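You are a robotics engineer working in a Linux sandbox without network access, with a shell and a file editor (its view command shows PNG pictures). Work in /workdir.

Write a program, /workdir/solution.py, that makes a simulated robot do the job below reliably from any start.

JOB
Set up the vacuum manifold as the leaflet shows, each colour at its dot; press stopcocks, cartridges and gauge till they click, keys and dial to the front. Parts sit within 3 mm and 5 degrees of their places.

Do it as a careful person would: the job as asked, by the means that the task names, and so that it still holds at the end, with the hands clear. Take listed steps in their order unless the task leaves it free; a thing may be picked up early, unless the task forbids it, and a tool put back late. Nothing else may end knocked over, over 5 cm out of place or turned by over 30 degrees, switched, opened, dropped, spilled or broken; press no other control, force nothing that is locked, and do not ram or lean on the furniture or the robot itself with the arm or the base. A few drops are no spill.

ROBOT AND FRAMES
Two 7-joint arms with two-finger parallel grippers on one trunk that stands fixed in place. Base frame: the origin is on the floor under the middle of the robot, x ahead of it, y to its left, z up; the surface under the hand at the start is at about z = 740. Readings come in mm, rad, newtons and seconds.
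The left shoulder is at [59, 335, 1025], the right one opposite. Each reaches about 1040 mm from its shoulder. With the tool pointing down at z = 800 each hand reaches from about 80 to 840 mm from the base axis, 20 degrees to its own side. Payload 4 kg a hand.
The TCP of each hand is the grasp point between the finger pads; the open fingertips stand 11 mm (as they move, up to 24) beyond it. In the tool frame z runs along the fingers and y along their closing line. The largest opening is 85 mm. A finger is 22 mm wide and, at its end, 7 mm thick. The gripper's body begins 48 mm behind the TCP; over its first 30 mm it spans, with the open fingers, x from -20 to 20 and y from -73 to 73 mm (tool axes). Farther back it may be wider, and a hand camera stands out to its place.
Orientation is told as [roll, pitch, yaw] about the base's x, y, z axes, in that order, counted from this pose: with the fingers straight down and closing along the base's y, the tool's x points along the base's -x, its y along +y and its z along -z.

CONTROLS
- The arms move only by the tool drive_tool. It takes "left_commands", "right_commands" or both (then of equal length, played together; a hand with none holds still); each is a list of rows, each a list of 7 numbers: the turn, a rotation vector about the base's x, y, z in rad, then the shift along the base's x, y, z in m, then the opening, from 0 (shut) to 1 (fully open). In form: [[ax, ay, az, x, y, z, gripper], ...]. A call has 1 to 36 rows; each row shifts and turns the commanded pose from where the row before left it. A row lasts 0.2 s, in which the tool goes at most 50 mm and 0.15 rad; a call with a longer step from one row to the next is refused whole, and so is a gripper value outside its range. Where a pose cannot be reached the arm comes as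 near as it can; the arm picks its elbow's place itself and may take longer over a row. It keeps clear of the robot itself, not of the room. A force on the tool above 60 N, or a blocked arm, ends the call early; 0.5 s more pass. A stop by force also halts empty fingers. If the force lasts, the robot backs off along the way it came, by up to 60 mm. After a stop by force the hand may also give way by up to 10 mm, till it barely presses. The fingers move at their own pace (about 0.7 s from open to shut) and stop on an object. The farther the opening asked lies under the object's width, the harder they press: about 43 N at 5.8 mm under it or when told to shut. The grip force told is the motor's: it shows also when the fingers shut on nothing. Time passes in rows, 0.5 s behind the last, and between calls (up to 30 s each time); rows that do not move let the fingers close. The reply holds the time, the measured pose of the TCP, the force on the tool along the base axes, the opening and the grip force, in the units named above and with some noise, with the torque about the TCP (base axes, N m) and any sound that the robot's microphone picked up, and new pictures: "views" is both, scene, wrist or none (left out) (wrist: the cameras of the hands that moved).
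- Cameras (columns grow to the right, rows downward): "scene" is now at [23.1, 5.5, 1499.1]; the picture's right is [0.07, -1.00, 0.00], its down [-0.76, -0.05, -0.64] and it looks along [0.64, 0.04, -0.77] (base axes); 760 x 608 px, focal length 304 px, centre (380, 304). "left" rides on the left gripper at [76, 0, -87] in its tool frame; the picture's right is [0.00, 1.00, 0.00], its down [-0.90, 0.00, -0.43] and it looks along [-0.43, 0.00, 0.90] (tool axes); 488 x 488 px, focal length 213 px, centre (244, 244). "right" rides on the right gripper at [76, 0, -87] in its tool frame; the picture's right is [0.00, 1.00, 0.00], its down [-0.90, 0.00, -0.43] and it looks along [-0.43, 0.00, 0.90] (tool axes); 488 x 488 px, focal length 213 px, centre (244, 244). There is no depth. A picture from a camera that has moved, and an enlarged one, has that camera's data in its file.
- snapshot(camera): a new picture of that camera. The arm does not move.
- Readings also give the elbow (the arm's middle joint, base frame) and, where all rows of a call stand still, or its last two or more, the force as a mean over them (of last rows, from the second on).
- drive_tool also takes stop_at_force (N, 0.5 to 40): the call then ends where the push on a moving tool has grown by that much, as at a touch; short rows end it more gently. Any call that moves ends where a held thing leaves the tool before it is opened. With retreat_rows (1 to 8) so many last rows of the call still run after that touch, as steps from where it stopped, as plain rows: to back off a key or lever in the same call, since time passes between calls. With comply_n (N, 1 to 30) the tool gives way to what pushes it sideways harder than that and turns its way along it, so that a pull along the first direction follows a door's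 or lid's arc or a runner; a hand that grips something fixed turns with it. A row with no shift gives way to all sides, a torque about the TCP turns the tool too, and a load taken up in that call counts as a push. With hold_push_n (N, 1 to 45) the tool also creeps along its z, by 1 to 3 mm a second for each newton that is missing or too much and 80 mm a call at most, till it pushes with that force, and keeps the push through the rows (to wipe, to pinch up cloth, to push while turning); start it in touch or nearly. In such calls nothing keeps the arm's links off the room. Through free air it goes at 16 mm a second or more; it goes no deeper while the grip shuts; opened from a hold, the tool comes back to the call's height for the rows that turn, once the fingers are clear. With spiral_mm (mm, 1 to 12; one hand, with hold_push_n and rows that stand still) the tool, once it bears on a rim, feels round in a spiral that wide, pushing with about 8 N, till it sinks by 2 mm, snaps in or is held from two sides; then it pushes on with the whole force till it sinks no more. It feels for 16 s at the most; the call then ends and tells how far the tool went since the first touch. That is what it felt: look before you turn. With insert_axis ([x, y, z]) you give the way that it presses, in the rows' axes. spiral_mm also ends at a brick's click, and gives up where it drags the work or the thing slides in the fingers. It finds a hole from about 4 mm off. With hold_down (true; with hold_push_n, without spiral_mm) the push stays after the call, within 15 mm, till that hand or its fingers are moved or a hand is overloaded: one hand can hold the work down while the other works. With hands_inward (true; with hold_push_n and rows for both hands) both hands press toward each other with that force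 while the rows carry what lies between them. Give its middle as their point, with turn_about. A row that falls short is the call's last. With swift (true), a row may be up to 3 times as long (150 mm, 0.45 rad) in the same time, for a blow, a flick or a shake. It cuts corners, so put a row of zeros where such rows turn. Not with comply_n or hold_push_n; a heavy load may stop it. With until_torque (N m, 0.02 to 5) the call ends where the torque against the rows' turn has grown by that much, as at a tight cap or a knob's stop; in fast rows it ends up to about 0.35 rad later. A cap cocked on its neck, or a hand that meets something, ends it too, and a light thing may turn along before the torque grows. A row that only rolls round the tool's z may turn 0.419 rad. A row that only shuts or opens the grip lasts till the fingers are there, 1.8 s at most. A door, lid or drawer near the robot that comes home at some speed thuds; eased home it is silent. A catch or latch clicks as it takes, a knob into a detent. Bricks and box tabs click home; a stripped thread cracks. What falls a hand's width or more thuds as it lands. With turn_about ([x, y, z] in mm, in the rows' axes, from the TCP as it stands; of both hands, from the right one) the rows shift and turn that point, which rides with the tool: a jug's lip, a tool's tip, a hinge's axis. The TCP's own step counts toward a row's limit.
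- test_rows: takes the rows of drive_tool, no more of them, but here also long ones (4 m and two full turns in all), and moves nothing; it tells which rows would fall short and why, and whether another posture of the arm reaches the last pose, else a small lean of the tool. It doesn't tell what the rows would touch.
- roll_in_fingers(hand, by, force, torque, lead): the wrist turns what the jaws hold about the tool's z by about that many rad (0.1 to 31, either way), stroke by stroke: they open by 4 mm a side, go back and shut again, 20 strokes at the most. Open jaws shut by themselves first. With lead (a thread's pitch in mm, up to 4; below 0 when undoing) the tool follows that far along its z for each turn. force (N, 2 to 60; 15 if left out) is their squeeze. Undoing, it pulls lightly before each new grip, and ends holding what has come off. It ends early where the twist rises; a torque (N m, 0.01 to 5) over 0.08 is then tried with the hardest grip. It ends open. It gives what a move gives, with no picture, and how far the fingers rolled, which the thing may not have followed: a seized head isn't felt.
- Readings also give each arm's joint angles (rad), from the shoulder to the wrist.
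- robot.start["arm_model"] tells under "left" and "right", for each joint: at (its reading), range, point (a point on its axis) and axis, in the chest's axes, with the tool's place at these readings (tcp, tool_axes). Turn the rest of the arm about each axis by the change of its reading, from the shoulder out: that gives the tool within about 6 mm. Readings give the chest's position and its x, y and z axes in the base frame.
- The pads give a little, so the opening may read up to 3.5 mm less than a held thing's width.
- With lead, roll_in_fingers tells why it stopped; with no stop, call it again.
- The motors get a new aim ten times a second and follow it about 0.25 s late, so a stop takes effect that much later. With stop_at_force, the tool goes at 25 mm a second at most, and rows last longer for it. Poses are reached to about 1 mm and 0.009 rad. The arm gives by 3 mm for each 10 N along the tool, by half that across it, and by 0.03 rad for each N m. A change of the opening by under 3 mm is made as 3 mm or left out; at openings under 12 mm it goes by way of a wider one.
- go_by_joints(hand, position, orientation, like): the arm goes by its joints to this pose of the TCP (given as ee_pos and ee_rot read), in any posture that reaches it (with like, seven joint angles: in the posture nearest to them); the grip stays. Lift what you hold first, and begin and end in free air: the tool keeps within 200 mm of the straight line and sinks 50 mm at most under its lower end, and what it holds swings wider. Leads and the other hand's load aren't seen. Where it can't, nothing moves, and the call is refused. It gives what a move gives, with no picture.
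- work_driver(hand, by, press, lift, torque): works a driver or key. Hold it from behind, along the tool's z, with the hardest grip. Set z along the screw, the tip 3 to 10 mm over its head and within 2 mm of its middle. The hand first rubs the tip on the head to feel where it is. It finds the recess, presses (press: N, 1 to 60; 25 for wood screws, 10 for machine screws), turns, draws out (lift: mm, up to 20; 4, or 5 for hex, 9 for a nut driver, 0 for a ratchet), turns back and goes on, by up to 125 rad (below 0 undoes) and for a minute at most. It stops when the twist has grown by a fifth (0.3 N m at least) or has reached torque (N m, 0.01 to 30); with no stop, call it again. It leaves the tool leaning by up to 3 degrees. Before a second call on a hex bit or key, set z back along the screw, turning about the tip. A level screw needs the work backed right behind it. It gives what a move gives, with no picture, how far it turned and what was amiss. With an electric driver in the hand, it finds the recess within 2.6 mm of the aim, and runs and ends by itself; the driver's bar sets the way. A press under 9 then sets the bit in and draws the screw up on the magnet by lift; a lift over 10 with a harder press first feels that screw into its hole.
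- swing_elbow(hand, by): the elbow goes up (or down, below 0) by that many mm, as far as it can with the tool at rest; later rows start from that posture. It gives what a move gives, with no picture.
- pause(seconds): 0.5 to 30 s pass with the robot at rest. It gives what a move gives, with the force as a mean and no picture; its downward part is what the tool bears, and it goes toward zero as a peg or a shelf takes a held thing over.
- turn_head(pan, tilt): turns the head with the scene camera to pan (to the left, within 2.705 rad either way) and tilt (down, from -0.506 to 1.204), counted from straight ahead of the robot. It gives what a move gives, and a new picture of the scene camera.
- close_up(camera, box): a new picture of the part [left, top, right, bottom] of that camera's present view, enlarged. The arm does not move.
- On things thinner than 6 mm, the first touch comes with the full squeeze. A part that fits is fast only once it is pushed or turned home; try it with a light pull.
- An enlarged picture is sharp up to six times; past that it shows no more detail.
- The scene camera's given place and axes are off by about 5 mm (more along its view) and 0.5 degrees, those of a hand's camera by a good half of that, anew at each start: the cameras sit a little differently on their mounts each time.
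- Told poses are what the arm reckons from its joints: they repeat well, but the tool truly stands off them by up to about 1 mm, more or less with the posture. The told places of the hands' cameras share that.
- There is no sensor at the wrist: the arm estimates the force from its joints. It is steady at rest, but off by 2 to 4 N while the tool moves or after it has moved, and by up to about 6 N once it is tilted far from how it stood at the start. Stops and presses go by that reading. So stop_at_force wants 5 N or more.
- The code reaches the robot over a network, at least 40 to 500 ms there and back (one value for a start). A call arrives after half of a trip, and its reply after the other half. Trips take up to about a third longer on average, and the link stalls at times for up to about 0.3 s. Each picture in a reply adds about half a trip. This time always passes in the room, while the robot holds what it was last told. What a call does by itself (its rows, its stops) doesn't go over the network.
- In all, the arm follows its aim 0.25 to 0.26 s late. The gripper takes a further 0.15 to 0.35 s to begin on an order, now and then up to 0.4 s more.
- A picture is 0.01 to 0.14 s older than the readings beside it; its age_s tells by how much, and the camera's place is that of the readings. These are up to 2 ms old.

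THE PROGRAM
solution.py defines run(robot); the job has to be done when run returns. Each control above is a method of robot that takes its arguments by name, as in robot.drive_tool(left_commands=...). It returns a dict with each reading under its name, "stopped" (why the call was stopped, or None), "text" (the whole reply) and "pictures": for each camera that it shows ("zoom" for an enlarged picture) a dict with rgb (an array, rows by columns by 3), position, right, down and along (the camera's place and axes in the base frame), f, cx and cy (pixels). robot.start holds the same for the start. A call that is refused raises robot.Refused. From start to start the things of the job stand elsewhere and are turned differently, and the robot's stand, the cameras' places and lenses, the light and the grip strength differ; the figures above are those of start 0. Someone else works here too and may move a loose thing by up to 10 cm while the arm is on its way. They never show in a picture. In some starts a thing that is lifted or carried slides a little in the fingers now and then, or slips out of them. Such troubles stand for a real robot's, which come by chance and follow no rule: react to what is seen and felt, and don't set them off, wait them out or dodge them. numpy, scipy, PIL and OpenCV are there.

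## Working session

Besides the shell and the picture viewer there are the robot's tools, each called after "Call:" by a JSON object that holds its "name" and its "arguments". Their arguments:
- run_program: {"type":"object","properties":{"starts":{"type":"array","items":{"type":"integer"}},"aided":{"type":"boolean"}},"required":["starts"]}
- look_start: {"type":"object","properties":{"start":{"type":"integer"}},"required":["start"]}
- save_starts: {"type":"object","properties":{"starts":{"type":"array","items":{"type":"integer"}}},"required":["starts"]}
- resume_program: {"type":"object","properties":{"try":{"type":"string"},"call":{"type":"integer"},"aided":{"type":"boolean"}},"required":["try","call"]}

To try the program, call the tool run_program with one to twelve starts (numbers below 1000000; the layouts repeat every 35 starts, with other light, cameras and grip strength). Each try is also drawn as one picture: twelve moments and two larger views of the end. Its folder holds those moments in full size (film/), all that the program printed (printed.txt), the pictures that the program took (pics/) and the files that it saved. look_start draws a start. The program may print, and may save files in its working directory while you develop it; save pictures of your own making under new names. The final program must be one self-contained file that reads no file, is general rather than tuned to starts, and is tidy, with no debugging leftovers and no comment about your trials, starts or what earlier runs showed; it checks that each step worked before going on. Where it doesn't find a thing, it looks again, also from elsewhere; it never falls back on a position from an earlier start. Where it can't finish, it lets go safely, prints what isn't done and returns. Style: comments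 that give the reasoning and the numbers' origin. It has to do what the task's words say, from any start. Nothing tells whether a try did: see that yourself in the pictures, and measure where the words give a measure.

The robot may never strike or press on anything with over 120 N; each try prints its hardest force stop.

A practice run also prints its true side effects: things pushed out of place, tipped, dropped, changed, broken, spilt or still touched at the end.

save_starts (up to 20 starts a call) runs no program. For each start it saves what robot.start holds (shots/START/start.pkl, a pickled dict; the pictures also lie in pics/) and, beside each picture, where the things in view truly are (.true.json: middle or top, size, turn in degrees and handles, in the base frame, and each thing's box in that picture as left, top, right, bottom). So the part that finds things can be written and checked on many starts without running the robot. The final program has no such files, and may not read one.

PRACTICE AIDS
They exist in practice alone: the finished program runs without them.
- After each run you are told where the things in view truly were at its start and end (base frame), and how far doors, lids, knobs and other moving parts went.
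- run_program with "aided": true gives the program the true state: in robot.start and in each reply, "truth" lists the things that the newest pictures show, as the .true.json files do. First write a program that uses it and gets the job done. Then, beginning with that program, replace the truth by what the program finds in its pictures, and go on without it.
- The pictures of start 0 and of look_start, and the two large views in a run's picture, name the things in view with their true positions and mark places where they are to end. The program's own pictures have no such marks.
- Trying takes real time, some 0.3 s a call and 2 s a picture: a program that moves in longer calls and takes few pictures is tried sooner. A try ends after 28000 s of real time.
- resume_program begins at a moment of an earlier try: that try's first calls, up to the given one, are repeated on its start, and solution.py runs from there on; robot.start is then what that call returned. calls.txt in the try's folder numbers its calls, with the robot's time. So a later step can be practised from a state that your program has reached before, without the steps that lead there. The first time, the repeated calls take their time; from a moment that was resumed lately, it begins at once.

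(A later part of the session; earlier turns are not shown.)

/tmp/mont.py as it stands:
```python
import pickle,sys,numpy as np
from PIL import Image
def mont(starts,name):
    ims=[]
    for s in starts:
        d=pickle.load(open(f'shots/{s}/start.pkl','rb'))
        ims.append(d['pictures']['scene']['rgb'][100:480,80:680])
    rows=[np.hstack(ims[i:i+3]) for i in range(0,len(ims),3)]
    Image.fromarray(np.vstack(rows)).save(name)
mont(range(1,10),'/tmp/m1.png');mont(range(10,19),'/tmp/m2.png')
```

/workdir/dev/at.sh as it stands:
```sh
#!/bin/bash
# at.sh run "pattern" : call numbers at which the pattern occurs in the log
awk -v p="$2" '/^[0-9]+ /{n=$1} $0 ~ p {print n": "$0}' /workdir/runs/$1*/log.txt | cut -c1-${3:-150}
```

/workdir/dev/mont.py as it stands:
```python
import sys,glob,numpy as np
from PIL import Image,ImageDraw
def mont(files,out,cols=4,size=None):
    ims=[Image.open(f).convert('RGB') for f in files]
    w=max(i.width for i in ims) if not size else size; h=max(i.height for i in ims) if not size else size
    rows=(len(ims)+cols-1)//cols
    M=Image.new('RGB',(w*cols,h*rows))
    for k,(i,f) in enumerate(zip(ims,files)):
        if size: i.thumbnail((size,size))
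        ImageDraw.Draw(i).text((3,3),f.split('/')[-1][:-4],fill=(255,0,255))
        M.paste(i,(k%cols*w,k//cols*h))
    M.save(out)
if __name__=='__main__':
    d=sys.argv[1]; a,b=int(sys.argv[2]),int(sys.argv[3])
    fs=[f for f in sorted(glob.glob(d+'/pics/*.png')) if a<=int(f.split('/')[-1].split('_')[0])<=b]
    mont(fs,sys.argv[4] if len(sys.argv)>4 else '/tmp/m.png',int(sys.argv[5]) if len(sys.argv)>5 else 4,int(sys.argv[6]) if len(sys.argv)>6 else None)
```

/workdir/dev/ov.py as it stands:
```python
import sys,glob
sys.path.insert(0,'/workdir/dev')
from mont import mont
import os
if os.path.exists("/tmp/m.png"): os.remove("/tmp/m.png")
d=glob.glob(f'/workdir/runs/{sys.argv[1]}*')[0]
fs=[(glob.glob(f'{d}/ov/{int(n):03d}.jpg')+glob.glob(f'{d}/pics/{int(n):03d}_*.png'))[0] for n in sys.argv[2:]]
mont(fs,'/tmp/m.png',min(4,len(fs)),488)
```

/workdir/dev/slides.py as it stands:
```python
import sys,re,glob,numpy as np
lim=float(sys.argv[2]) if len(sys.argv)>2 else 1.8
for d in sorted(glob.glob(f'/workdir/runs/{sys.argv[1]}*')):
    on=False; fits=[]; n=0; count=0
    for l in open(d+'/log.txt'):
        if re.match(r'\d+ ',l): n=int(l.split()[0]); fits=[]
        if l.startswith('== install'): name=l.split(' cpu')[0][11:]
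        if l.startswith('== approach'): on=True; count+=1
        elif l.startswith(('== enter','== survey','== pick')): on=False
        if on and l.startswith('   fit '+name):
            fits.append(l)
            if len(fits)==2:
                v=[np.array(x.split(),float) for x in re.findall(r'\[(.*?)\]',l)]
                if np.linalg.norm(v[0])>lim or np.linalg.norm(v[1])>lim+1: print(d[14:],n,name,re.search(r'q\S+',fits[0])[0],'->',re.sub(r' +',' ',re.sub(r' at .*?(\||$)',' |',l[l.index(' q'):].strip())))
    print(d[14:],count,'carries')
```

Call:
{"name": "run_program", "arguments": {"starts": [3,4,7,8,9,17], "aided": true}}

```text
start 3: the program ran to its end; ended at 1168 s after 521 calls; force stops 0; side effects: vm tube blue is still touched; picture: runs/023_start3/film.png
truly, at the start (base frame, mm): manifold base middle [662.0, 209.0, 759.0], turned -94.0 degrees; red catch vial middle [782.0, 310.0, 766.0], turned 153.0 degrees; yellow catch vial middle [792.0, -15.0, 766.0], turned 132.0 degrees; green catch vial middle [691.0, -290.0, 766.0], turned 162.0 degrees; blue catch vial middle [800.0, 367.0, 766.0], turned 141.0 degrees; black catch vial middle [557.0, 299.0, 766.0], turned -99.0 degrees; glass chamber middle [471.0, 540.0, 775.0], turned -123.0 degrees; manifold top plate middle [628.0, 524.0, 754.0], turned -84.0 degrees; red luer stopcock middle [540.0, 11.0, 765.0], turned -88.0 degrees; red silica cartridge middle [678.0, -219.0, 780.0], turned -82.0 degrees; yellow luer stopcock middle [543.0, -73.0, 765.0], turned -88.0 degrees; yellow silica cartridge middle [667.0, -136.0, 780.0], turned -82.0 degrees; green luer stopcock middle [538.0, 53.0, 765.0], turned -88.0 degrees; green silica cartridge middle [661.0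, -94.0, 780.0], turned -82.0 degrees; blue luer stopcock middle [544.0, -115.0, 765.0], turned -88.0 degrees; blue silica cartridge middle [655.0, -52.0, 780.0], turned -82.0 degrees
truly, at the end (base frame, mm): manifold base middle [662.0, 209.0, 759.0], turned -94.0 degrees; glass chamber middle [662.0, 219.0, 789.0], turned 86.0 degrees; manifold top plate middle [662.0, 218.0, 833.0], turned -94.0 degrees; red luer stopcock middle [663.0, 306.0, 854.0], turned -94.0 degrees; red silica cartridge middle [678.0, -219.0, 780.0], turned -82.0 degrees; yellow luer stopcock middle [660.0, 272.0, 854.0], turned -94.0 degrees; yellow silica cartridge middle [667.0, -136.0, 780.0], turned -82.0 degrees; green luer stopcock middle [658.0, 239.0, 854.0], turned -94.0 degrees; green silica cartridge middle [661.0, -94.0, 780.0], turned -82.0 degrees; blue luer stopcock middle [656.0, 205.0, 854.0], turned -94.0 degrees; blue silica cartridge middle [386.0, 564.0, 983.0], turned 36.0 degrees; black luer stopcock middle [654.0, 171.0, 854.0], turned -94.0 degrees; black silica cartridge middle [554.0, 186.0, 749.0], turned -177.0 degrees; vacuum gauge middle [656.0, 128.0, 871.0], turned -94.0 degrees; stopcock block middle [549.0, -46.0, 748.0], turned -89.0 degrees; cartridge block middle [667.0, -136.0, 748.0], turned -82.0 degrees
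black vial [-0.3  0.9  0.7] [ 0.1  0.3 -5.7] 0.4
red vial [0.7 0.5 0.7] [ 0.2 -0.1  0.1] 0.2
blue vial [0.9 0.5 1.6] [ 0.2 -0.  -0.1] 0.2
yellow vial [-0.8  0.   2. ] [-0.3 -0.1 -0.3] 0.3
green vial [-0.   0.  -0.6] [ 0.7 -0.3 -0. ] 0.8
the chamber does not go in
the chamber does not go in
the chamber does not go in
chamber [-0.1 -0.1  2.5] [ 0.6  0.5 -0. ] 0.7
plate [-0.7 -0.1  0.1] [-1.   0.2 -0. ] 1.0
red stopcock [ 0.4  0.3 -0.6] [-0.5  0.9 -0.6] 1.1
green stopcock [-0.4 -0.  -0.5] [-0.6 -0.5 -1.3] 1.5
black stopcock [-0.6  0.3 -1. ] [-0.9 -0.8 -0.7] 1.3
yellow stopcock [-0.5  0.1 -0.9] [-0.5 -0.7 -1.5] 1.7
blue stopcock [-0.3  0.1 -0.2] [-0.4 -0.5 -0.7] 0.9
gauge [ 0.1  0.  -1.1] [ 0.7 -0.7 -0.3] 1.0
black cartridge pushed False
the black cartridge does not show in its place
black cartridge [ 0. -0.  0.] [0. 0. 0.] 0.0
the blue cartridge does not go in
the blue cartridge does not go in
the blue cartridge does not go in
the blue cartridge does not go in
the blue cartridge does not go in
the blue cartridge does not go in
gave up on the blue cartridge

start 4: the program ran to its end; ended at 628 s after 365 calls; force stops 0; side effects: none; picture: runs/023_start4/film.png
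truly, at the start (base frame, mm): manifold base middle [662.0, 186.0, 759.0], turned -95.0 degrees; red catch vial middle [919.0, -55.0, 766.0], turned -98.0 degrees; yellow catch vial middle [798.0, 254.0, 766.0], turned -178.0 degrees; green catch vial middle [757.0, 63.0, 766.0], turned -58.0 degrees; blue catch vial middle [554.0, 233.0, 766.0], turned -39.0 degrees; black catch vial middle [786.0, 340.0, 766.0], turned 155.0 degrees; glass chamber middle [508.0, 390.0, 775.0], turned 113.0 degrees; manifold top plate middle [745.0, 506.0, 754.0], turned -77.0 degrees; red luer stopcock middle [537.0, -60.0, 765.0], turned -62.0 degrees; red silica cartridge middle [708.0, -205.0, 780.0], turned -95.0 degrees; yellow luer stopcock middle [576.0, -134.0, 765.0], turned -62.0 degrees; yellow silica cartridge middle [716.0, -121.0, 780.0], turned -95.0 degrees; green luer stopcock middle [518.0, -22.0, 765.0], turned -62.0 degrees; green silica cartridge middle [720.0, -79.0, 780.0], turned -95.0 degrees; blue luer stopcock middle [596.0, -171.0, 765.0], turned -62.0 degrees; blue silica cartridge middle [724.0, -37.0, 780.0], turned -95.0 degrees
truly, at the end (base frame, mm): manifold base middle [662.0, 186.0, 759.0], turned -95.0 degrees; glass chamber middle [664.0, 195.0, 789.0], turned 85.0 degrees; manifold top plate middle [664.0, 195.0, 833.0], turned -95.0 degrees; red luer stopcock middle [666.0, 283.0, 854.0], turned -95.0 degrees; red silica cartridge middle [708.0, -205.0, 780.0], turned -95.0 degrees; yellow luer stopcock middle [663.0, 249.0, 854.0], turned -95.0 degrees; yellow silica cartridge middle [716.0, -121.0, 780.0], turned -95.0 degrees; green luer stopcock middle [660.0, 215.0, 854.0], turned -94.0 degrees; green silica cartridge middle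 [720.0, -79.0, 780.0], turned -95.0 degrees; blue luer stopcock middle [540.0, -58.0, 765.0], turned -19.0 degrees; blue silica cartridge middle [724.0, -37.0, 780.0], turned -95.0 degrees; black luer stopcock middle [654.0, 147.0, 854.0], turned -95.0 degrees; black silica cartridge middle [712.0, -163.0, 780.0], turned -95.0 degrees; vacuum gauge middle [619.0, -205.0, 780.0], turned -63.0 degrees; stopcock block middle [568.0, -105.0, 748.0], turned -63.0 degrees; cartridge block middle [716.0, -121.0, 748.0], turned -95.0 degrees
blue vial [ 0.7 -1.   1.2] [ 0.  -0.3 -2. ] 0.3
yellow vial [0.5 0.1 1.2] [-0.3  0.2 -0. ] 0.3
black vial [-0.3  0.2  1.7] [-0.2 -0.3  0. ] 0.3
green vial [-0.2  0.2  1.3] [0.2 0.1 0.1] 0.2
red vial [-0.3  0.   1.4] [ 0.2 -0.4 -0. ] 0.5
chamber [1.  0.9 2.6] [ 1.5 -0.5 -0.3] 1.6
plate [ 0.6  0.4 -0. ] [-1.  -0.   0.1] 1.0
red stopcock [-0.5  0.4 -1.2] [-0.5 -1.1 -1.9] 2.2
green stopcock [-0.4  0.1 -0.9] [-0.5 -0.9 -0.4] 1.1
black stopcock [ 0.3 -0.3 -0.3] [0.9 0.2 1.2] 1.5
yellow stopcock [-0.5  0.3 -0.9] [-0.4 -0.9 -1.5] 1.8
the fingers met something over the blue stopcock
the fingers met something over the blue stopcock
the fingers met something over the blue stopcock
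the fingers met something over the blue stopcock
the fingers met something over the blue stopcock
gave up on the blue stopcock

start 7: the program ran to its end; ended at 957 s after 533 calls; force stops 0; side effects: none; picture: runs/023_start7/film.png
truly, at the start (base frame, mm): manifold base middle [490.0, 95.0, 759.0], turned 151.0 degrees; red catch vial middle [721.0, 23.0, 766.0], turned -121.0 degrees; yellow catch vial middle [805.0, 58.0, 766.0], turned -124.0 degrees; green catch vial middle [771.0, -30.0, 766.0], turned -173.0 degrees; blue catch vial middle [726.0, 241.0, 766.0], turned -90.0 degrees; black catch vial middle [767.0, 264.0, 766.0], turned -163.0 degrees; glass chamber middle [546.0, 381.0, 775.0], turned -62.0 degrees; manifold top plate middle [762.0, 453.0, 754.0], turned -2.0 degrees; red luer stopcock middle [566.0, -186.0, 765.0], turned -108.0 degrees; red silica cartridge middle [713.0, -320.0, 780.0], turned -74.0 degrees; yellow luer stopcock middle [540.0, -266.0, 765.0], turned -108.0 degrees; yellow silica cartridge middle [689.0, -239.0, 780.0], turned -74.0 degrees; green luer stopcock middle [579.0, -146.0, 765.0], turned -108.0 degrees; green silica cartridge middle [677.0, -199.0, 780.0], turned -74.0 degrees; blue luer stopcock middle [527.0, -306.0, 765.0], turned -108.0 degrees; blue silica cartridge middle [665.0, -158.0, 780.0], turned -74.0 degrees
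truly, at the end (base frame, mm): manifold base middle [491.0, 95.0, 759.0], turned 151.0 degrees; red catch vial middle [576.0, 47.0, 787.0], turned -150.0 degrees; yellow catch vial middle [546.0, 63.0, 787.0], turned 179.0 degrees; green catch vial middle [516.0, 80.0, 787.0], turned 176.0 degrees; blue catch vial middle [487.0, 96.0, 787.0], turned -15.0 degrees; black catch vial middle [458.0, 113.0, 787.0], turned -73.0 degrees; glass chamber middle [499.0, 89.0, 789.0], turned -29.0 degrees; manifold top plate middle [499.0, 89.0, 833.0], turned 151.0 degrees; red luer stopcock middle [579.0, 50.0, 854.0], turned 151.0 degrees; red silica cartridge middle [576.0, 45.0, 894.0], turned -30.0 degrees; yellow luer stopcock middle [549.0, 67.0, 854.0], turned 151.0 degrees; yellow silica cartridge middle [546.0, 62.0, 894.0], turned 122.0 degrees; green luer stopcock middle [519.0, 83.0, 854.0], turned 151.0 degrees; green silica cartridge middle [517.0, 79.0, 894.0], turned 105.0 degrees; blue luer stopcock middle [490.0, 100.0, 854.0], turned 151.0 degrees; blue silica cartridge middle [487.0, 95.0, 894.0], turned 103.0 degrees
blue vial [-0.1 -0.3  0.8] [0. 0. 0.] 0.1
red vial [0.5 0.5 1. ] [-0.   0.2  0. ] 0.2
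black vial [ 0.1 -0.3  0.7] [0.2 0.  0. ] 0.2
green vial [-0.1  0.2  0.9] [ 0.  -0.2  0. ] 0.2
yellow vial [-0.1 -0.3  1.2] [-0.1 -0.   0.1] 0.1
chamber [-0.5  0.1  0.7] [ 0.1 -0.1 -0.1] 0.1
plate [0.1 1.1 0.7] [ 0.4  0.3 -0.4] 0.7
green stopcock [ 0.1 -0.2  0.4] [-0.2  0.3  1.9] 1.9
red stopcock [ 0.2  0.1 -0.6] [-0.5  0.2  1. ] 1.2
black stopcock [ 0.3 -0.2  0.1] [ 0.4  0.1 -1.4] 1.4
yellow stopcock [-0.6 -0.3 -0.9] [ 0.5 -0.3 -0.3] 0.6
blue stopcock [0.3 0.  0.4] [ 0.3 -0.   1.2] 1.2
gauge [ 0.1 -0.6 -0.2] [-1.   0.6 -1. ] 1.6
black cartridge pushed True
black cartridge [-0.5  0.2  0.3] [0.5 0.  0.1] 0.5
blue cartridge [0.1 0.4 0.5] [ 0.7 -0.4  0.1] 0.8
green cartridge [0.1 0.4 0.5] [ 0.4 -0.3  0. ] 0.5
yellow cartridge [-0.4 -0.3  0.8] [ 0.1 -0.1  0. ] 0.1
red cartridge [-0.1 -0.2  0.6] [-0.8 -0.3  0. ] 0.9

start 8: the program ran to its end; ended at 674 s after 317 calls; force stops 0; side effects: none; picture: runs/023_start8/film.png
truly, at the start (base frame, mm): manifold base middle [454.0, 194.0, 759.0], turned 169.0 degrees; red catch vial middle [730.0, 114.0, 766.0], turned 107.0 degrees; yellow catch vial middle [702.0, 152.0, 766.0], turned 110.0 degrees; green catch vial middle [692.0, 290.0, 766.0], turned 169.0 degrees; blue catch vial middle [677.0, 18.0, 766.0], turned -108.0 degrees; black catch vial middle [713.0, -34.0, 766.0], turned -150.0 degrees; glass chamber middle [441.0, 464.0, 775.0], turned -53.0 degrees; manifold top plate middle [687.0, 598.0, 754.0], turned 123.0 degrees; red luer stopcock middle [411.0, -62.0, 765.0], turned -80.0 degrees; red silica cartridge middle [571.0, -139.0, 780.0], turned -75.0 degrees; yellow luer stopcock middle [426.0, -145.0, 765.0], turned -80.0 degrees; yellow silica cartridge middle [549.0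, -58.0, 780.0], turned -75.0 degrees; green luer stopcock middle [403.0, -21.0, 765.0], turned -80.0 degrees; green silica cartridge middle [538.0, -17.0, 780.0], turned -75.0 degrees; blue luer stopcock middle [434.0, -186.0, 765.0], turned -80.0 degrees; blue silica cartridge middle [528.0, 24.0, 780.0], turned -75.0 degrees
truly, at the end (base frame, mm): manifold base middle [454.0, 197.0, 759.0], turned 169.0 degrees; glass chamber middle [464.0, 195.0, 789.0], turned -11.0 degrees; manifold top plate middle [464.0, 195.0, 833.0], turned 169.0 degrees; red luer stopcock middle [470.0, 95.0, 745.0], turned -111.0 degrees; red silica cartridge middle [571.0, -139.0, 780.0], turned -75.0 degrees; yellow luer stopcock middle [425.0, -142.0, 765.0], turned -79.0 degrees; yellow silica cartridge middle [549.0, -58.0, 780.0], turned -75.0 degrees; green luer stopcock middle [402.0, -18.0, 765.0], turned -79.0 degrees; green silica cartridge middle [538.0, -17.0, 780.0], turned -75.0 degrees; blue luer stopcock middle [433.0, -183.0, 765.0], turned -79.0 degrees; blue silica cartridge middle [528.0, 24.0, 780.0], turned -75.0 degrees; black luer stopcock middle [418.0, -101.0, 765.0], turned -79.0 degrees; black silica cartridge middle [560.0, -98.0, 780.0], turned -75.0 degrees; vacuum gauge middle [446.0, -226.0, 780.0], turned -79.0 degrees; stopcock block middle [426.0, -116.0, 748.0], turned -79.0 degrees; cartridge block middle [549.0, -58.0, 748.0], turned -75.0 degrees
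green vial [-1.2 -1.  -3.8] [-1.1 -2.2 -2.9] 2.4
yellow vial [1.7 2.  3.1] [-0.6  0.5  1.3] 0.8
blue vial [-0.9  0.4  0.8] [-0.3 -0.2  0.4] 0.4
black vial [0.5 0.4 0.9] [-0.   0.4  0. ] 0.4
red vial [-0.1  0.6  1.4] [-0.1  0.6  5.3] 0.6
the chamber is not where it was
the chamber does not go in
the chamber does not go in
the chamber does not go in
the chamber does not go in
chamber [-0.8  0.3  3.4] [ 0.1 -0.9 -0.2] 0.9
plate [-1.1  0.5 -0.1] [-0.9 -1.4  0.7] 1.8
the fingers met something over the red stopcock
the fingers met something over the red stopcock
the fingers met something over the red stopcock
the red stopcock slipped out of the fingers
not found: red stopcock
not found: red stopcock
gave up on the red stopcock

start 9: the program ran to its end; ended at 1259 s after 628 calls; force stops 0; side effects: none; picture: runs/023_start9/film.png
truly, at the start (base frame, mm): manifold base middle [646.0, 90.0, 759.0], turned -96.0 degrees; red catch vial middle [779.0, 24.0, 766.0], turned -148.0 degrees; yellow catch vial middle [784.0, -63.0, 766.0], turned -72.0 degrees; green catch vial middle [491.0, 120.0, 766.0], turned -46.0 degrees; blue catch vial middle [774.0, 186.0, 766.0], turned -152.0 degrees; black catch vial middle [758.0, 95.0, 766.0], turned 158.0 degrees; glass chamber middle [571.0, 412.0, 775.0], turned -66.0 degrees; manifold top plate middle [849.0, 309.0, 754.0], turned -86.0 degrees; red luer stopcock middle [565.0, -165.0, 765.0], turned -77.0 degrees; red silica cartridge middle [680.0, -345.0, 780.0], turned -90.0 degrees; yellow luer stopcock middle [584.0, -247.0, 765.0], turned -77.0 degrees; yellow silica cartridge middle [681.0, -261.0, 780.0], turned -90.0 degrees; green luer stopcock middle [556.0, -124.0, 765.0],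 turned -77.0 degrees; green silica cartridge middle [681.0, -219.0, 780.0], turned -90.0 degrees; blue luer stopcock middle [593.0, -288.0, 765.0], turned -77.0 degrees; blue silica cartridge middle [681.0, -177.0, 780.0], turned -90.0 degrees
truly, at the end (base frame, mm): manifold base middle [646.0, 90.0, 759.0], turned -96.0 degrees; red catch vial middle [657.0, 187.0, 787.0], turned 116.0 degrees; yellow catch vial middle [653.0, 153.0, 787.0], turned 31.0 degrees; green catch vial middle [650.0, 119.0, 787.0], turned -97.0 degrees; blue catch vial middle [646.0, 86.0, 787.0], turned 177.0 degrees; black catch vial middle [642.0, 52.0, 787.0], turned 152.0 degrees; glass chamber middle [647.0, 99.0, 789.0], turned -96.0 degrees; manifold top plate middle [606.0, 338.0, 754.0], turned -37.0 degrees; red luer stopcock middle [533.0, 388.0, 775.0], turned -37.0 degrees; red silica cartridge middle [390.0, 523.0, 749.0], turned -16.0 degrees; yellow luer stopcock middle [561.0, 367.0, 775.0], turned -36.0 degrees; yellow silica cartridge middle [564.0, 371.0, 815.0], turned -43.0 degrees; green luer stopcock middle [587.0, 346.0, 775.0], turned -38.0 degrees; green silica cartridge middle [785.0, 89.0, 749.0], turned -8.0 degrees; blue luer stopcock middle [615.0, 326.0, 775.0], turned -37.0 degrees; blue silica cartridge middle [728.0, -60.0, 749.0], turned -150.0 degrees
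green vial [-0.2  0.7  1.2] [ 0.   0.  -0.2] 0.0
black vial [0.1 0.4 1. ] [-0. -0. -0.] 0.1
blue vial [ 0.6 -0.2  0.2] [-0.3  0.3  0. ] 0.4
red vial [0.1 0.8 0.9] [-0.  -0.1  0. ] 0.1
yellow vial [-0.6  0.5  1.6] [-0.3 -0.2  0. ] 0.3
chamber [ 0.6  0.1 -0.9] [-0.2 -0.6  0.2] 0.7
plate [-0.8 -0.1 -1.4] [-0.7  0.3 -0.5] 1.0
green stopcock [ 0.  -0.5 -0.3] [0.1 0.1 0.9] 0.9
red stopcock [-0.7  0.3 -1.2] [-0.6 -0.3 -0.5] 0.8
black stopcock [ 0.2  0.4 -0.5] [-1.1  0.4 -0.1] 1.2
yellow stopcock [ 0.1  0.4 -0.3] [-0.5  0.2  1.2] 1.3
blue stopcock [-0.1 -0.7 -0.5] [0.2 0.2 1.7] 1.7
gauge [ 0.  -0.2  0.1] [-0.4  0.3  0.7] 0.9
black cartridge pushed True
black cartridge [-0.2  0.3  0.8] [ 0.5 -2.3 -0.1] 2.4
blue cartridge pushed False
the blue cartridge does not show in its place
blue cartridge [0. 0. 0.] [0. 0. 0.] 0.0
green cartridge pushed False
the green cartridge does not show in its place
green cartridge [ 0. -0.  0.] [0. 0. 0.] 0.0
yellow cartridge [-0.   1.   0.1] [0.6 1.  0. ] 1.2
the red cartridge does not go in
moved: rack
moved: base
not found: base
not found: base
the red cartridge slipped out of the fingers
gave up on the red cartridge

start 17: the program ran to its end; ended at 92 s after 27 calls; force stops 0; side effects: none; picture: runs/023_start17/film.png
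truly, at the start (base frame, mm): manifold base middle [422.0, 64.0, 759.0], turned 170.0 degrees; red catch vial middle [453.0, -73.0, 766.0], turned 100.0 degrees; yellow catch vial middle [522.0, 209.0, 766.0], turned 73.0 degrees; green catch vial middle [801.0, -222.0, 766.0], turned -88.0 degrees; blue catch vial middle [660.0, 229.0, 766.0], turned -127.0 degrees; black catch vial middle [733.0, 113.0, 766.0], turned -151.0 degrees; glass chamber middle [411.0, 285.0, 775.0], turned 89.0 degrees; manifold top plate middle [676.0, 422.0, 754.0], turned 22.0 degrees; red luer stopcock middle [531.0, -128.0, 765.0], turned -85.0 degrees; red silica cartridge middle [623.0, -272.0, 780.0], turned -90.0 degrees; yellow luer stopcock middle [538.0, -212.0, 765.0], turned -85.0 degrees; yellow silica cartridge middle [623.0, -188.0, 780.0], turned -90.0 degrees; green luer stopcock middle [527.0, -86.0, 765.0], turned -85.0 degrees; green silica cartridge middle [623.0, -146.0, 780.0], turned -90.0 degrees; blue luer stopcock middle [542.0, -253.0, 765.0], turned -85.0 degrees; blue silica cartridge middle [623.0, -104.0, 780.0], turned -90.0 degrees
truly, at the end (base frame, mm): manifold base middle [422.0, 64.0, 759.0], turned 170.0 degrees; red catch vial middle [453.0, -73.0, 766.0], turned 100.0 degrees; yellow catch vial middle [522.0, 209.0, 766.0], turned 73.0 degrees; green catch vial middle [801.0, -222.0, 766.0], turned -88.0 degrees; blue catch vial middle [660.0, 229.0, 766.0], turned -127.0 degrees; black catch vial middle [733.0, 113.0, 766.0], turned -151.0 degrees; glass chamber middle [411.0, 285.0, 775.0], turned 89.0 degrees; manifold top plate middle [676.0, 422.0, 754.0], turned 22.0 degrees; red luer stopcock middle [531.0, -128.0, 765.0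], turned -85.0 degrees; red silica cartridge middle [623.0, -272.0, 780.0], turned -90.0 degrees; yellow luer stopcock middle [538.0, -212.0, 765.0], turned -85.0 degrees; yellow silica cartridge middle [623.0, -188.0, 780.0], turned -90.0 degrees; green luer stopcock middle [527.0, -86.0, 765.0], turned -85.0 degrees; green silica cartridge middle [623.0, -146.0, 780.0], turned -90.0 degrees; blue luer stopcock middle [542.0, -253.0, 765.0], turned -85.0 degrees; blue silica cartridge middle [623.0, -104.0, 780.0], turned -90.0 degrees
not found: red cartridge, yellow cartridge, green cartridge, blue cartridge, black cartridge
```

```bash
cd /workdir; cat dev/lg.sh; dev/at.sh 023_start3 ">>>|== install" 100 | sed -n 8,60p
```

```text
#!/bin/bash
# lg.sh run from to : log between two call numbers
awk -v a=$2 -v b=$3 '/^[0-9]+ /{n=$1} n>=a && n<=b' /workdir/runs/$1*/log.txt | grep -v "'camera': 'scene'" | sed -E "s/ q \[[^]]*\]//; s/\{'camera': //; s/  +/ /g; s/\[ /[/g; s/ \]/]/g; s/, /,/g; s/the commanded pose is now the measured one//" | cut -c1-170
114: >>> yellow vial [-0.8  0.   2. ] [-0.3 -0.1 -0.3] 0.3
114: == install green vial cpu24
138: >>> green vial [-0.   0.  -0.6] [ 0.7 -0.3 -0. ] 0.8
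138: == install chamber cpu26
162: >>> the chamber does not go in
174: >>> the chamber does not go in
183: >>> the chamber does not go in
197: >>> chamber [-0.1 -0.1  2.5] [ 0.6  0.5 -0. ] 0.7
197: == install plate cpu36
220: >>> plate [-0.7 -0.1  0.1] [-1.   0.2 -0. ] 1.0
220: == install red stopcock cpu39
240: >>> red stopcock [ 0.4  0.3 -0.6] [-0.5  0.9 -0.6] 1.1
240: == install green stopcock cpu41
271: >>> green stopcock [-0.4 -0.  -0.5] [-0.6 -0.5 -1.3] 1.5
271: == install black stopcock cpu42
292: >>> black stopcock [-0.6  0.3 -1. ] [-0.9 -0.8 -0.7] 1.3
292: == install yellow stopcock cpu45
319: >>> yellow stopcock [-0.5  0.1 -0.9] [-0.5 -0.7 -1.5] 1.7
319: == install blue stopcock cpu47
370: >>> blue stopcock [-0.3  0.1 -0.2] [-0.4 -0.5 -0.7] 0.9
370: == install gauge cpu50
398: >>> gauge [ 0.1  0.  -1.1] [ 0.7 -0.7 -0.3] 1.0
398: == install black cartridge cpu52
434: >>> black cartridge pushed False
436: >>> the black cartridge does not show in its place
436: >>> black cartridge [ 0. -0.  0.] [0. 0. 0.] 0.0
436: == install blue cartridge cpu56
455: >>> the blue cartridge does not go in
465: >>> the blue cartridge does not go in
478: >>> the blue cartridge does not go in
491: >>> the blue cartridge does not go in
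506: >>> the blue cartridge does not go in
520: >>> the blue cartridge does not go in
520: >>> gave up on the blue cartridge
```

```bash
cd /workdir && dev/lg.sh 023_start3 138 197
```

```text
138 close_up 'right','box': [188,133,350,295]}
 fit base q0.80 d [-1.5 -1.9 0.] [0. 0. -0.5] at [660.8 218.3 740.] -94.0 | err [-1.9 -0.6 0.5] yaw 0 tilt 0/0
 fit green vial q0.87 d [-0. 0. -0.6] [0.8 -0.1 -0.] at [662.2 238.5 760.4] 11.0 | err [-0.9 -0.8 -0.6] yaw 0 tilt 1/0
>>> green vial [-0. 0. -0.6] [0.7 -0.3 -0.] 0.8
== install chamber cpu26
== pick chamber cpu26
== plan chamber cpu26
 plan left cost 0.0 width (58,66) lean 0 direct
139 t313 r drive 23 [-193.4 -521.1 153.4] at [419.7,-330.1,1000.8] F [0.6,1.2,-0.3] w 26.9 0.1
140 t316 l drive 10 [141.1 -18.8 -85.4] at [521.6,541.4,915.3] F [-0.2,-1.3,1.5] w 66.3 0.0
141 snapshot 'left'}
 fit chamber q0.96 d [-0.5 -1. 0.] [0. 0. -0.3] at [471. 540.6 740.] -123.0 | err [0. 0.6 0.] yaw 0 tilt 0/0
== plan chamber cpu27
 plan left cost 0.0 width (58,66) lean 0 direct
142 t319 l drive 7 [-50.6 -0.8 -73.8] at [470.4,540.6,841.2] F [1.6,1.1,1.9] w 66.3 0.0
143 close_up 'left','box': [77,88,451,462]}
 fit chamber q0.96 d [-2.2 -4.1 0.] [0. 0. 0.1] at [468.9 536.5 740.] -122.9 | err [-2.1 -3.5 0.] yaw 0 tilt 0/0
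144 t320 l drive 1 [-1.5 -4.1 0.3] at [469.6,536.9,841.5] F [1.6,0.8,0.6] w 66.3 0.0
145 t322 l drive 1 [-0.7 -0.4 -0.] at [468.9,536.5,841.8] F [0.9,-0.2,0.3] w 66.3 0.1
146 t324 l drive 8 [0. 0. -37.3] at [468.8,536.4,804.1] F [0.1,0.6,2.4] w 66.3 0.1
147 t326 l drive 1 [0. 0. 0.] at [468.7,536.4,804.0] F [-0.3,0.3,1.4] w 58.1 40.1
148 close_up 'left','box': [0,0,488,488]}
 fit chamber q0.43 d [-0.2 0.3 0.] [-0. -0. -0.] at [468.5 536.8 740.] -122.7 | err [-2.5 -3.2 -0.] yaw 0 tilt 0/0
 fit chamber q0.58 d [-0.2 0.1 0.8] [0.4 -0.3 0.] at [468.6 536.6 740.8] -122.7 | err [-2.5 -3.6 0.8] yaw 0 tilt 0/0
149 t328 l drive 3 [0. 0. 12.] at [469.4,536.2,816.5] F [1.3,-0.6,-3.3] w 58.1 40.4
== plan chamber cpu27
 plan left cost 0.0 width (58,66) lean 0 direct
== approach left cpu27
150 t335 l drive 33 [191.4 -317.7 75.5] at [660.2,218.3,891.5] F [-1.1,0.0,-1.2] w 58.1 40.6
151 t337 l swing 1 [0 0 0] at [660.4,218.5,891.7] F [-1.3,0.9,-1.8] w 58.1 40.3
152 close_up 'left','box': [0,0,488,488]}
 fit base q0.67 d [1.2 1.4 0.] [0. 0. 0.2] at [662. 219.7 740.] -93.8 | err [-0.7 0.7 0.5] yaw 0 tilt 0/0
 search base 21 0.17 [657.8 221.3 740.]
 fit base q0.49 d [2.2 -1.5 0.] [0. 0. 1.7] at [660. 219.9 740.] -95.3 | err [-2.9 0.9 0.5] yaw -1 tilt 0/0
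 fit chamber q0.17 d [0.4 0.1 -0.1] [0.1 -0. -0.] at [661.1 218.2 828.4] 86.1 | err [1. 4.6 5.4] yaw 0 tilt 1/0
 fit chamber q0.35 d [-0.8 0.4 -4.3] [0. -0. -0.] at [659.8 218.5 824.2] 86.1 | err [-0.2 4.9 1.2] yaw 0 tilt 1/0
153 t339 l drive 1 [1.6 1.3 0.3] at [661.3,219.9,891.9] F [-1.0,0.8,-2.7] w 58.1 40.2
154 t340 l drive 1 [0.7 -0.1 0.1] at [662.3,220.1,890.9] F [-1.2,0.1,-2.7] w 58.1 40.4
155 t343 l drive 13 [0. 0. -63.] at [661.9,219.7,828.6] F [2.0,-1.1,-1.3] w 58.1 40.1
156 close_up 'left','box': [0,0,488,488]}
 fit base q0.72 d [-0.2 0.6 0.] [0. 0. -0.1] at [661.8 220.3 740.] -94.0 | err [-0.9 1.3 0.5] yaw 0 tilt 0/0
 search base 21 0.18 [660. 219.7 740.]
 fit base q0.72 d [1.8 0.6 0.] [0. 0. 1.4] at [661.8 220.3 740.] -94.0 | err [-0.9 1.3 0.5] yaw 0 tilt 0/0
 fit chamber q0.17 d [0.3 -0.1 -0.] [-0. 0. 0.] at [662.3 219.3 765.3] 86.1 | err [0.4 4.7 4.3] yaw 0 tilt 1/0
 fit chamber q0.32 d [-0.7 -1.5 -5.8] [0.6 -0. -0.] at [661.4 217.9 759.6] 86.1 | err [-0.6 2.9 -1.4] yaw 0 tilt 0/0
== enter left cpu29
157 t346 l drive 1 [-0.1 0.7 -0.6] at [661.8,221.1,828.8] F [2.0,-1.3,-1.8] w 58.1 40.2
158 t347 l drive 1 [0. -0.7 -0.8] at [662.3,219.9,828.6] F [2.0,-1.5,-1.6] w 58.1 40.6
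159 t348 l drive 8 [0. 0. -15.6] at [662.1,221.3,825.3] F [3.6,0.4,-1.1] w 58.1 40.2 stopped in row 4 (left hand): the force on the tool changed by as much as was asked; 
160 t366 l drive 1 [0. 0. 0.] at [662.9,223.8,822.4] F [2.1,0.3,7.7] w 58.1 40.8 the left tool went since the first touch: [0.1,2.1,-3.1]
161 t367 l drive 1 [0. 0. 5.9] at [662.5,223.9,822.6] F [6.0,-0.8,-2.0] w 58.1 40.7
162 t368 l drive 2 [0. 0. 12.] at [660.9,222.7,835.3] F [0.3,0.1,-3.4] w 58.1 40.4
>>> the chamber does not go in
== plan chamber cpu29
 plan left cost 0.0 width (58,66) lean 0 direct
== approach left cpu29
163 t370 l drive 8 [0.9 -2.3 56.7] at [662.7,220.4,892.8] F [0.9,-0.7,-1.2] w 58.1 40.8
164 close_up 'left','box': [0,0,488,488]}
 fit base q0.68 d [0.1 -0.6 0.] [0. 0. 0.1] at [661.9 219.7 740.] -93.8 | err [-0.7 0.7 0.5] yaw 0 tilt 0/0
 search base 21 0.16 [660.8 219.3 740.]
 fit base q0.65 d [1.1 0.3 0.] [0. 0. -1.4] at [662. 219.6 740.] -93.9 | err [-0.7 0.6 0.5] yaw 0 tilt 0/0
 fit chamber q0.20 d [0.3 0.2 -0.2] [0.2 -0. 0.] at [663.5 220.5 829.4] 86.3 | err [0.3 3.6 4.4] yaw 0 tilt 0/2
 fit chamber q0.38 d [-0.8 0.9 -3.7] [1.8 -0.1 0.] at [662.4 221.1 825.9] 86.3 | err [-0.9 3.3 0.8] yaw 0 tilt 1/2
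165 t373 l drive 1 [-0.8 -0.6 -0.8] at [661.7,220.6,892.0] F [1.0,0.0,-2.1] w 58.1 40.4
166 t374 l drive 1 [0.2 -0.8 0.] at [662.2,219.6,891.5] F [1.1,0.4,-2.0] w 58.1 40.8
167 t377 l drive 13 [0. 0. -63.] at [662.2,219.5,829.3] F [1.6,-0.5,-1.1] w 58.1 40.1
168 close_up 'left','box': [0,0,488,488]}
 fit base q0.75 d [-0.1 0.4 0.] [0. 0. -0.1] at [661.8 220.1 740.] -93.9 | err [-0.9 1.1 0.5] yaw 0 tilt 0/0
 search base 21 0.19 [660.9 219.7 740.]
 fit base q0.75 d [0.9 0.4 0.] [0. 0. 1.4] at [661.8 220.1 740.] -93.9 | err [-0.9 1.1 0.5] yaw 0 tilt 0/0
 fit chamber q0.13 d [0.1 0.1 -0.1] [-0. 0. 0.] at [662.3 219.4 766.] 86.3 | err [0.4 3.7 5.] yaw 0 tilt 1/2
 fit chamber q0.31 d [-0.5 -0.4 -4.2] [1.6 -0.1 -0.] at [661.6 219. 761.9] 86.3 | err [-0.3 2.3 0.9] yaw 0 tilt 1/2
== enter left cpu31
169 t379 l drive 1 [-0.4 0.7 -1.3] at [662.4,220.3,828.0] F [2.4,-0.9,-1.2] w 58.1 40.1
170 t380 l drive 1 [-0.6 -0.1 0.] at [661.4,220.2,828.4] F [4.1,-0.8,-2.3] w 58.1 40.8
171 t382 l drive 8 [0. 0. -15.4] at [661.7,220.6,825.7] F [2.2,0.6,1.1] w 58.1 40.7 stopped in row 5 (left hand): the force on the tool changed by as much as was asked; t
172 t400 l drive 1 [0. 0. 0.] at [662.7,223.5,822.1] F [-1.9,3.2,4.7] w 58.1 41.0 the left tool went since the first touch: [0.6,3.2,-3.6]
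173 t401 l drive 1 [0. 0. 4.4] at [662.7,223.5,822.2] F [-0.3,2.6,-0.7] w 58.1 40.6
174 t402 l drive 2 [0. 0. 12.] at [664.9,223.1,835.4] F [0.1,-1.0,-3.5] w 58.1 40.5
>>> the chamber does not go in
== plan chamber cpu31
 plan left cost 0.0 width (58,66) lean 0 direct
== approach left cpu31
175 t404 l drive 7 [-3.1 -2.9 56.6] at [662.1,220.3,892.4] F [0.8,-0.6,-0.6] w 58.1 40.6
176 close_up 'left','box': [0,0,488,488]}
 fit base q0.67 d [-0. -0.2 0.] [0. 0. 0.1] at [661.8 219.8 740.] -93.8 | err [-0.9 0.8 0.5] yaw 0 tilt 0/0
 search base 21 0.20 [662.8 220.1 740.]
 fit base q0.68 d [-1. -0.2 0.] [0. 0. 0.1] at [661.8 219.8 740.] -93.8 | err [-0.9 0.9 0.5] yaw 0 tilt 0/0
 fit chamber q0.19 d [0.2 0.1 0.] [0.2 -0. 0.] at [662.6 220.5 829.2] 86.2 | err [0.6 4.6 5.2] yaw -1 tilt 0/1
 fit chamber q0.37 d [-1. 0. -4.1] [0.4 -0. -0.] at [661.4 220.4 825.1] 86.2 | err [-0.6 4.3 1.1] yaw -1 tilt 0/1
177 t409 l drive 13 [0. 0. -63.] at [661.5,220.4,830.4] F [0.6,-0.4,-1.6] w 58.1 41.0
178 close_up 'left','box': [0,0,488,488]}
 fit base q0.69 d [-0.1 0.4 0.] [0. 0. -0.1] at [661.7 220.2 740.] -93.8 | err [-1. 1.3 0.5] yaw 0 tilt 0/0
 search base 21 0.16 [659.8 217.8 740.]
 fit base q0.70 d [1.9 2.4 0.] [0. 0. 2.9] at [661.7 220.2 740.] -93.8 | err [-1. 1.3 0.5] yaw 0 tilt 0/0
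 fit chamber q0.23 d [-0.3 0.6 -0.3] [0.5 -0. 0.] at [661.5 221.1 766.9] 86.2 | err [0.4 4.9 4.9] yaw -1 tilt 0/1
 fit chamber q0.44 d [-0.3 -1.1 -5.] [0.8 -0.1 -0.] at [661.6 219.4 762.2] 86.2 | err [0.5 3.1 0.2] yaw -1 tilt 1/1
== enter left cpu33
179 t411 l drive 1 [0.2 -0. -2.4] at [661.6,220.0,828.2] F [-0.6,0.0,-0.9] w 58.1 40.0
180 t413 l drive 8 [0. 0. -15.2] at [662.3,223.0,822.4] F [0.1,2.3,1.0] w 58.1 40.5 stopped in row 6 (left hand): the force on the tool changed by as much as was asked; t
181 t430 l drive 1 [0. 0. 0.] at [662.3,223.9,822.4] F [2.1,-3.7,7.6] w 58.5 40.6 the left tool went since the first touch: [-0.3,0.6,0.0]
182 t431 l drive 1 [0. 0. 5.4] at [661.9,223.9,822.5] F [4.4,-3.2,0.2] w 58.5 41.5
183 t432 l drive 2 [0. 0. 12.] at [659.7,227.7,831.4] F [1.5,-0.7,-2.4] w 58.5 40.6
>>> the chamber does not go in
== plan chamber cpu33
 plan left cost 0.0 width (58,66) lean 0 direct
== approach left cpu33
184 t435 l drive 8 [2. -7.3 60.6] at [662.6,221.3,893.9] F [2.7,0.0,-4.1] w 58.5 41.0
185 close_up 'left','box': [0,0,488,488]}
 fit base q0.67 d [0.1 -0.6 0.] [0. 0. -0.] at [661.8 219.6 740.] -93.8 | err [-0.9 0.6 0.5] yaw 0 tilt 0/0
 search base 21 0.17 [658.7 219.2 740.]
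 fit base q0.65 d [3.1 0.3 0.] [0. 0. 1.5] at [661.8 219.6 740.] -93.8 | err [-0.9 0.6 0.5] yaw 0 tilt 0/0
 fit chamber q0.17 d [0.3 0.1 -0.1] [0.2 -0. -0.] at [663. 221.3 830.6] 86.1 | err [1.1 4.5 4.6] yaw -1 tilt 0/1
 fit chamber q0.34 d [-0.4 -0.3 -3.8] [0.6 -0. -0.] at [662.4 220.8 826.9] 86.1 | err [0.4 3.7 0.9] yaw -1 tilt 0/1
186 t437 l drive 1 [-0.8 -1.5 -1.9] at [661.5,218.9,891.5] F [2.3,0.8,-3.5] w 58.5 41.3
187 t438 l drive 1 [0.3 0.9 0.5] at [661.4,220.2,892.1] F [1.4,0.0,-4.2] w 58.5 40.9
188 t442 l drive 13 [0. 0. -63.] at [662.2,220.4,829.7] F [2.0,-0.1,-1.4] w 58.5 41.3
189 close_up 'left','box': [0,0,488,488]}
 fit base q0.71 d [-0.1 0.5 0.] [0. 0. -0.1] at [661.7 220.1 740.] -93.9 | err [-1. 1.1 0.5] yaw 0 tilt 0/0
 search base 21 0.17 [660.8 219.6 740.]
 fit base q0.71 d [0.9 0.4 0.] [0. 0. -0.1] at [661.7 220.1 740.] -93.9 | err [-1. 1.1 0.5] yaw 0 tilt 0/0
 fit chamber q0.26 d [-0. -0.2 -0.] [-0. 0. 0.] at [662.3 220. 766.4] 86.1 | err [0.3 4.3 4.4] yaw -1 tilt 1/1
 fit chamber q0.53 d [-0.2 -0.3 -4.1] [0.3 -0. -0.] at [662.1 219.9 762.4] 86.1 | err [0.1 4. 0.4] yaw -1 tilt 0/1
== enter left cpu35
190 t444 l drive 1 [-0.3 0.5 2.4] at [661.9,220.1,832.2] F [1.3,0.1,-2.3] w 58.5 40.7
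191 t445 l drive 1 [0. 0.8 -0.1] at [661.3,221.3,832.0] F [1.2,0.4,-2.8] w 58.5 40.3
192 t446 l drive 1 [0.6 -0.4 0.1] at [661.5,221.6,832.0] F [1.1,0.5,-2.9] w 58.5 40.8
193 t449 l drive 8 [0. 0. -14.9] at [662.7,222.8,822.2] F [1.3,1.9,-0.3] w 58.1 40.8 stopped in row 8 (left hand): the force on the tool changed by as much as was asked; 
194 t450 l drive 1 [0. 0. 0.] at [662.3,221.0,822.9] F [1.7,-1.3,2.5] w 66.3 0.1
195 t451 l drive 3 [0. 0. 33.7] at [662.2,221.4,856.5] F [0.7,-0.3,1.0] w 66.3 0.0
== check left chamber cpu35
196 t458 l drive 30 [-50.5 48.7 32.5] at [611.4,270.0,887.5] F [1.0,-1.8,1.8] w 66.3 0.1
197 close_up 'left','box': [197,135,397,335]}
 fit base q0.78 d [0.2 -1. 0.] [0. 0. 0.1] at [661.9 219. 740.] -93.8 | err [-0.8 0.1 0.5] yaw 0 tilt 0/0
 search base 21 0.39 [662.7 219.1 740.]
 fit base q0.73 d [-0.8 0. 0.] [0. 0. 0.1] at [661.9 219.1 740.] -93.8 | err [-0.8 0.1 0.5] yaw 0 tilt 0/0
 fit chamber q0.77 d [-0.1 0.1 2.5] [0.4 -0.6 -0.] at [661.8 219.2 756.5] -93.8 | err [-0.6 -0.1 2.5] yaw -180 tilt 1/0
>>> chamber [-0.1 -0.1 2.5] [0.6 0.5 -0.] 0.7
== install plate cpu36
== pick plate cpu36
== plan plate cpu36
 plan left cost 0.0 width (58,66) lean 0 direct
```

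```bash
cd /workdir && python3 dev/slides.py 023 2.5 | grep -v "start3 1[5-9]. chamber" | cut -c1-130; python3 dev/ov.py 023_start3 141 143 148 152
```

```text
023_start17 0 carries
023_start3 447 blue cartridge q0.89 -> q0.95 d [-4.2 9.8 0.4] [ 8.6 4.1 -0. ] | err [-3.1 5.8 -0.6] yaw 0 tilt 10/0
023_start3 449 blue cartridge q0.94 -> q1.00 d [-4.2 9.2 0.6] [ 9.1 4.3 -0. ] | err [-3.7 6. -0.5] yaw 0 tilt 10/0
023_start3 457 blue cartridge q0.95 -> q0.98 d [0.3 9.4 0.4] [ 8.3 -0.5 -0. ] | err [-0.1 6. -0.8] yaw 0 tilt 8/0
023_start3 459 blue cartridge q0.94 -> q0.96 d [0.5 8.3 0.3] [ 8.1 -0.5 -0. ] | err [-0. 5.7 -0.1] yaw 0 tilt 8/0
023_start3 467 blue cartridge q0.95 -> q0.95 d [-4.1 8.3 0.5] [ 8. 3.9 -0. ] | err [-3.3 5.3 -0. ] yaw 0 tilt 9/0
023_start3 471 blue cartridge q0.99 -> q0.99 d [-4.4 9.4 0.8] [8.9 4.3 0. ] | err [-3.2 6. -0.6] yaw 0 tilt 10/0
023_start3 480 blue cartridge q0.92 -> q0.91 d [-4.8 9.3 0.7] [ 8.7 4.3 -0. ] | err [-3.9 5.7 0.1] yaw 0 tilt 10/1
023_start3 483 blue cartridge q0.98 -> q0.99 d [-4.5 9.8 1.3] [ 9.3 4.5 -0. ] | err [-4. 6.3 0. ] yaw 0 tilt 11/0
023_start3 493 blue cartridge q0.87 -> q0.90 d [ 0.6 8.3 -0.1] [ 7.1 -0.5 -0. ] | err [ 0.1 6. -0.9] yaw 0 tilt 7/1
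023_start3 497 blue cartridge q0.90 -> q0.93 d [0.7 7.1 0.3] [ 6.7 -0.5 -0. ] | err [-0.4 5.5 -1. ] yaw 0 tilt 7/1
023_start3 508 blue cartridge q0.85 -> q0.90 d [-4.8 8.6 0.4] [ 8.5 4.1 -0. ] | err [-4. 6.4 -0. ] yaw 0 tilt 9/1
023_start3 512 blue cartridge q0.87 -> q0.95 d [-4.3 8.5 0.1] [ 7.5 3.7 -0. ] | err [-3.3 6. -0.1] yaw 0 tilt 9/1
023_start3 24 carries
023_start4 12 carries
023_start7 129 yellow vial q0.65 -> q0.66 d [-0.2 -0.2 -4.6] [-0. -0. 0.] | err [-0.8 0.7 -2. ] yaw 0 tilt 1/1
023_start7 146 chamber q0.39 -> q0.81 d [ 3.5 -1.7 1.1] [ 0.3 0.5 -0. ] | err [0.1 0.4 1.1] yaw -180 tilt 0/0
023_start7 167 plate q0.38 -> q0.92 d [-1.6 -0.6 -0.4] [-1.4 2.6 -5.9] | err [0.2 0.6 0. ] yaw -0 tilt 2/3
023_start7 238 black stopcock q0.14 -> q0.46 d [1.7 4.6 5. ] [ 0.2 -0.1 2.4] |
023_start7 242 black stopcock q0.37 -> q0.57 d [-4.1 -4. -5.1] [-0.4 0.3 0.4] |
023_start7 270 yellow stopcock q0.18 -> q0.19 d [-2. -3.5 1.5] [-2.7 1.5 -0. ] | err [ 0.2 -2.6 1.9] yaw -0 tilt 4/0
023_start7 272 yellow stopcock q0.15 -> q0.16 d [-3.7 -5.8 2.5] [-3.9 2.2 -0.4] | err [-1.2 -4.9 2.9] yaw -1 tilt 5/0
023_start7 375 black cartridge q0.22 -> q0.57 d [0.1 2.9 0.4] [ 0.4 -0.2 0. ] |
023_start7 483 yellow cartridge q0.43 -> q0.51 d [ 1.2 -2.2 2.3] [ 0.6 0.3 -0. ] | err [ 1.8 -3.8 3.8] yaw 0 tilt 1/0
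023_start7 19 carries
023_start8 110 black vial q0.90 -> q0.91 d [-0.7 -0.1 -3.2] [-0.1 -0.7 -0. ] | err [-2.2 -0.4 -4.7] yaw 0 tilt 1/0
023_start8 131 red vial q0.75 -> q0.87 d [2.6 0.7 2.4] [ 0.1 0.7 -0. ] | err [4.5 2.4 2.7] yaw 0 tilt 0/0
023_start8 134 red vial q0.63 -> q0.83 d [-2.6 0.6 -5.5] [-1.2 -6.5 -0. ] | err [-0.5 4.1 -3. ] yaw 0 tilt 8/1
023_start8 173 chamber q0.28 -> q0.39 d [-1.6 0.3 -2.7] [ 0.4 2.4 -0. ] | err [-6.5 2.3 -3.8] yaw 180 tilt 3/2
023_start8 196 chamber q0.36 -> q0.41 d [-0.3 -0.1 -4.2] [0.3 1.7 0. ] | err [-5.9 2.4 -4.6] yaw 179 tilt 2/1
023_start8 206 chamber q0.34 -> q0.37 d [-0.9 -0.1 -2.4] [ 0.1 0.5 -0. ] | err [-6.7 1.8 -2.7] yaw -179 tilt 1/1
023_start8 230 plate q0.72 -> q0.89 d [-1.2 0.6 3.1] [0.3 1.6 0. ] | err [3.1 2.9 3.8] yaw 0 tilt 1/0
023_start8 12 carries
023_start9 125 yellow vial q0.63 -> q0.71 d [-1.9 -3.3 1.2] [ 0.3 -0. -0. ] | err [-0.1 -1.5 1.1] yaw 0 tilt 1/1
023_start9 149 chamber q0.72 -> q0.76 d [-0.7 -5. 1.1] [ 0.9 -0.1 0. ] | err [-0.8 0.4 1.3] yaw -180 tilt 0/0
023_start9 266 yellow stopcock q0.70 -> q0.68 d [-3.3 -0.1 0.8] [-0.1 -0.5 -1.3] | err [-0.9 -1.4 1.6] yaw 1 tilt 1/0
023_start9 299 blue stopcock q0.50 -> q0.57 d [-1.9 3.1 1.8] [-0.2 -0.1 2.3] | err [-0.9 -0.5 1.8] yaw -2 tilt 0/2
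023_start9 375 black cartridge q0.67 -> q0.70 d [-3.6 1. 4.1] [-0.7 -1.9 -0. ] |
023_start9 379 black cartridge q0.60 -> q0.74 d [-2.8 1.1 3.4] [-0.9 -2.3 0. ] |
023_start9 428 blue cartridge q0.82 -> q0.94 d [-3.6 9.7 -0.2] [ 8.7 3.8 -0. ] | err [-2.5 6.3 -1.1] yaw 0 tilt 10/0
023_start9 431 blue cartridge q0.92 -> q0.87 d [-1.8 3.2 0.5] [ 3.1 1.4 -0. ] | err [-3.1 7.9 -1.3] yaw 0 tilt 4/9
023_start9 463 green cartridge q0.77 -> q0.89 d [-4.6 9.7 -0.1] [8.9 3.9 0. ] | err [-3.2 7.2 -0.8] yaw 0 tilt 10/1
023_start9 467 green cartridge q0.83 -> q0.78 d [-1.6 4.4 1.6] [ 4.3 1.8 -0. ] | err [-3.5 8.8 -0.4] yaw 0 tilt 5/10
023_start9 540 red cartridge q0.35 -> q0.62 d [-0.6 0.6 2.8] [-1.2 -0.2 -0. ] | err [0. 0.4 2.1] yaw 0 tilt 1/0
023_start9 21 carries
```

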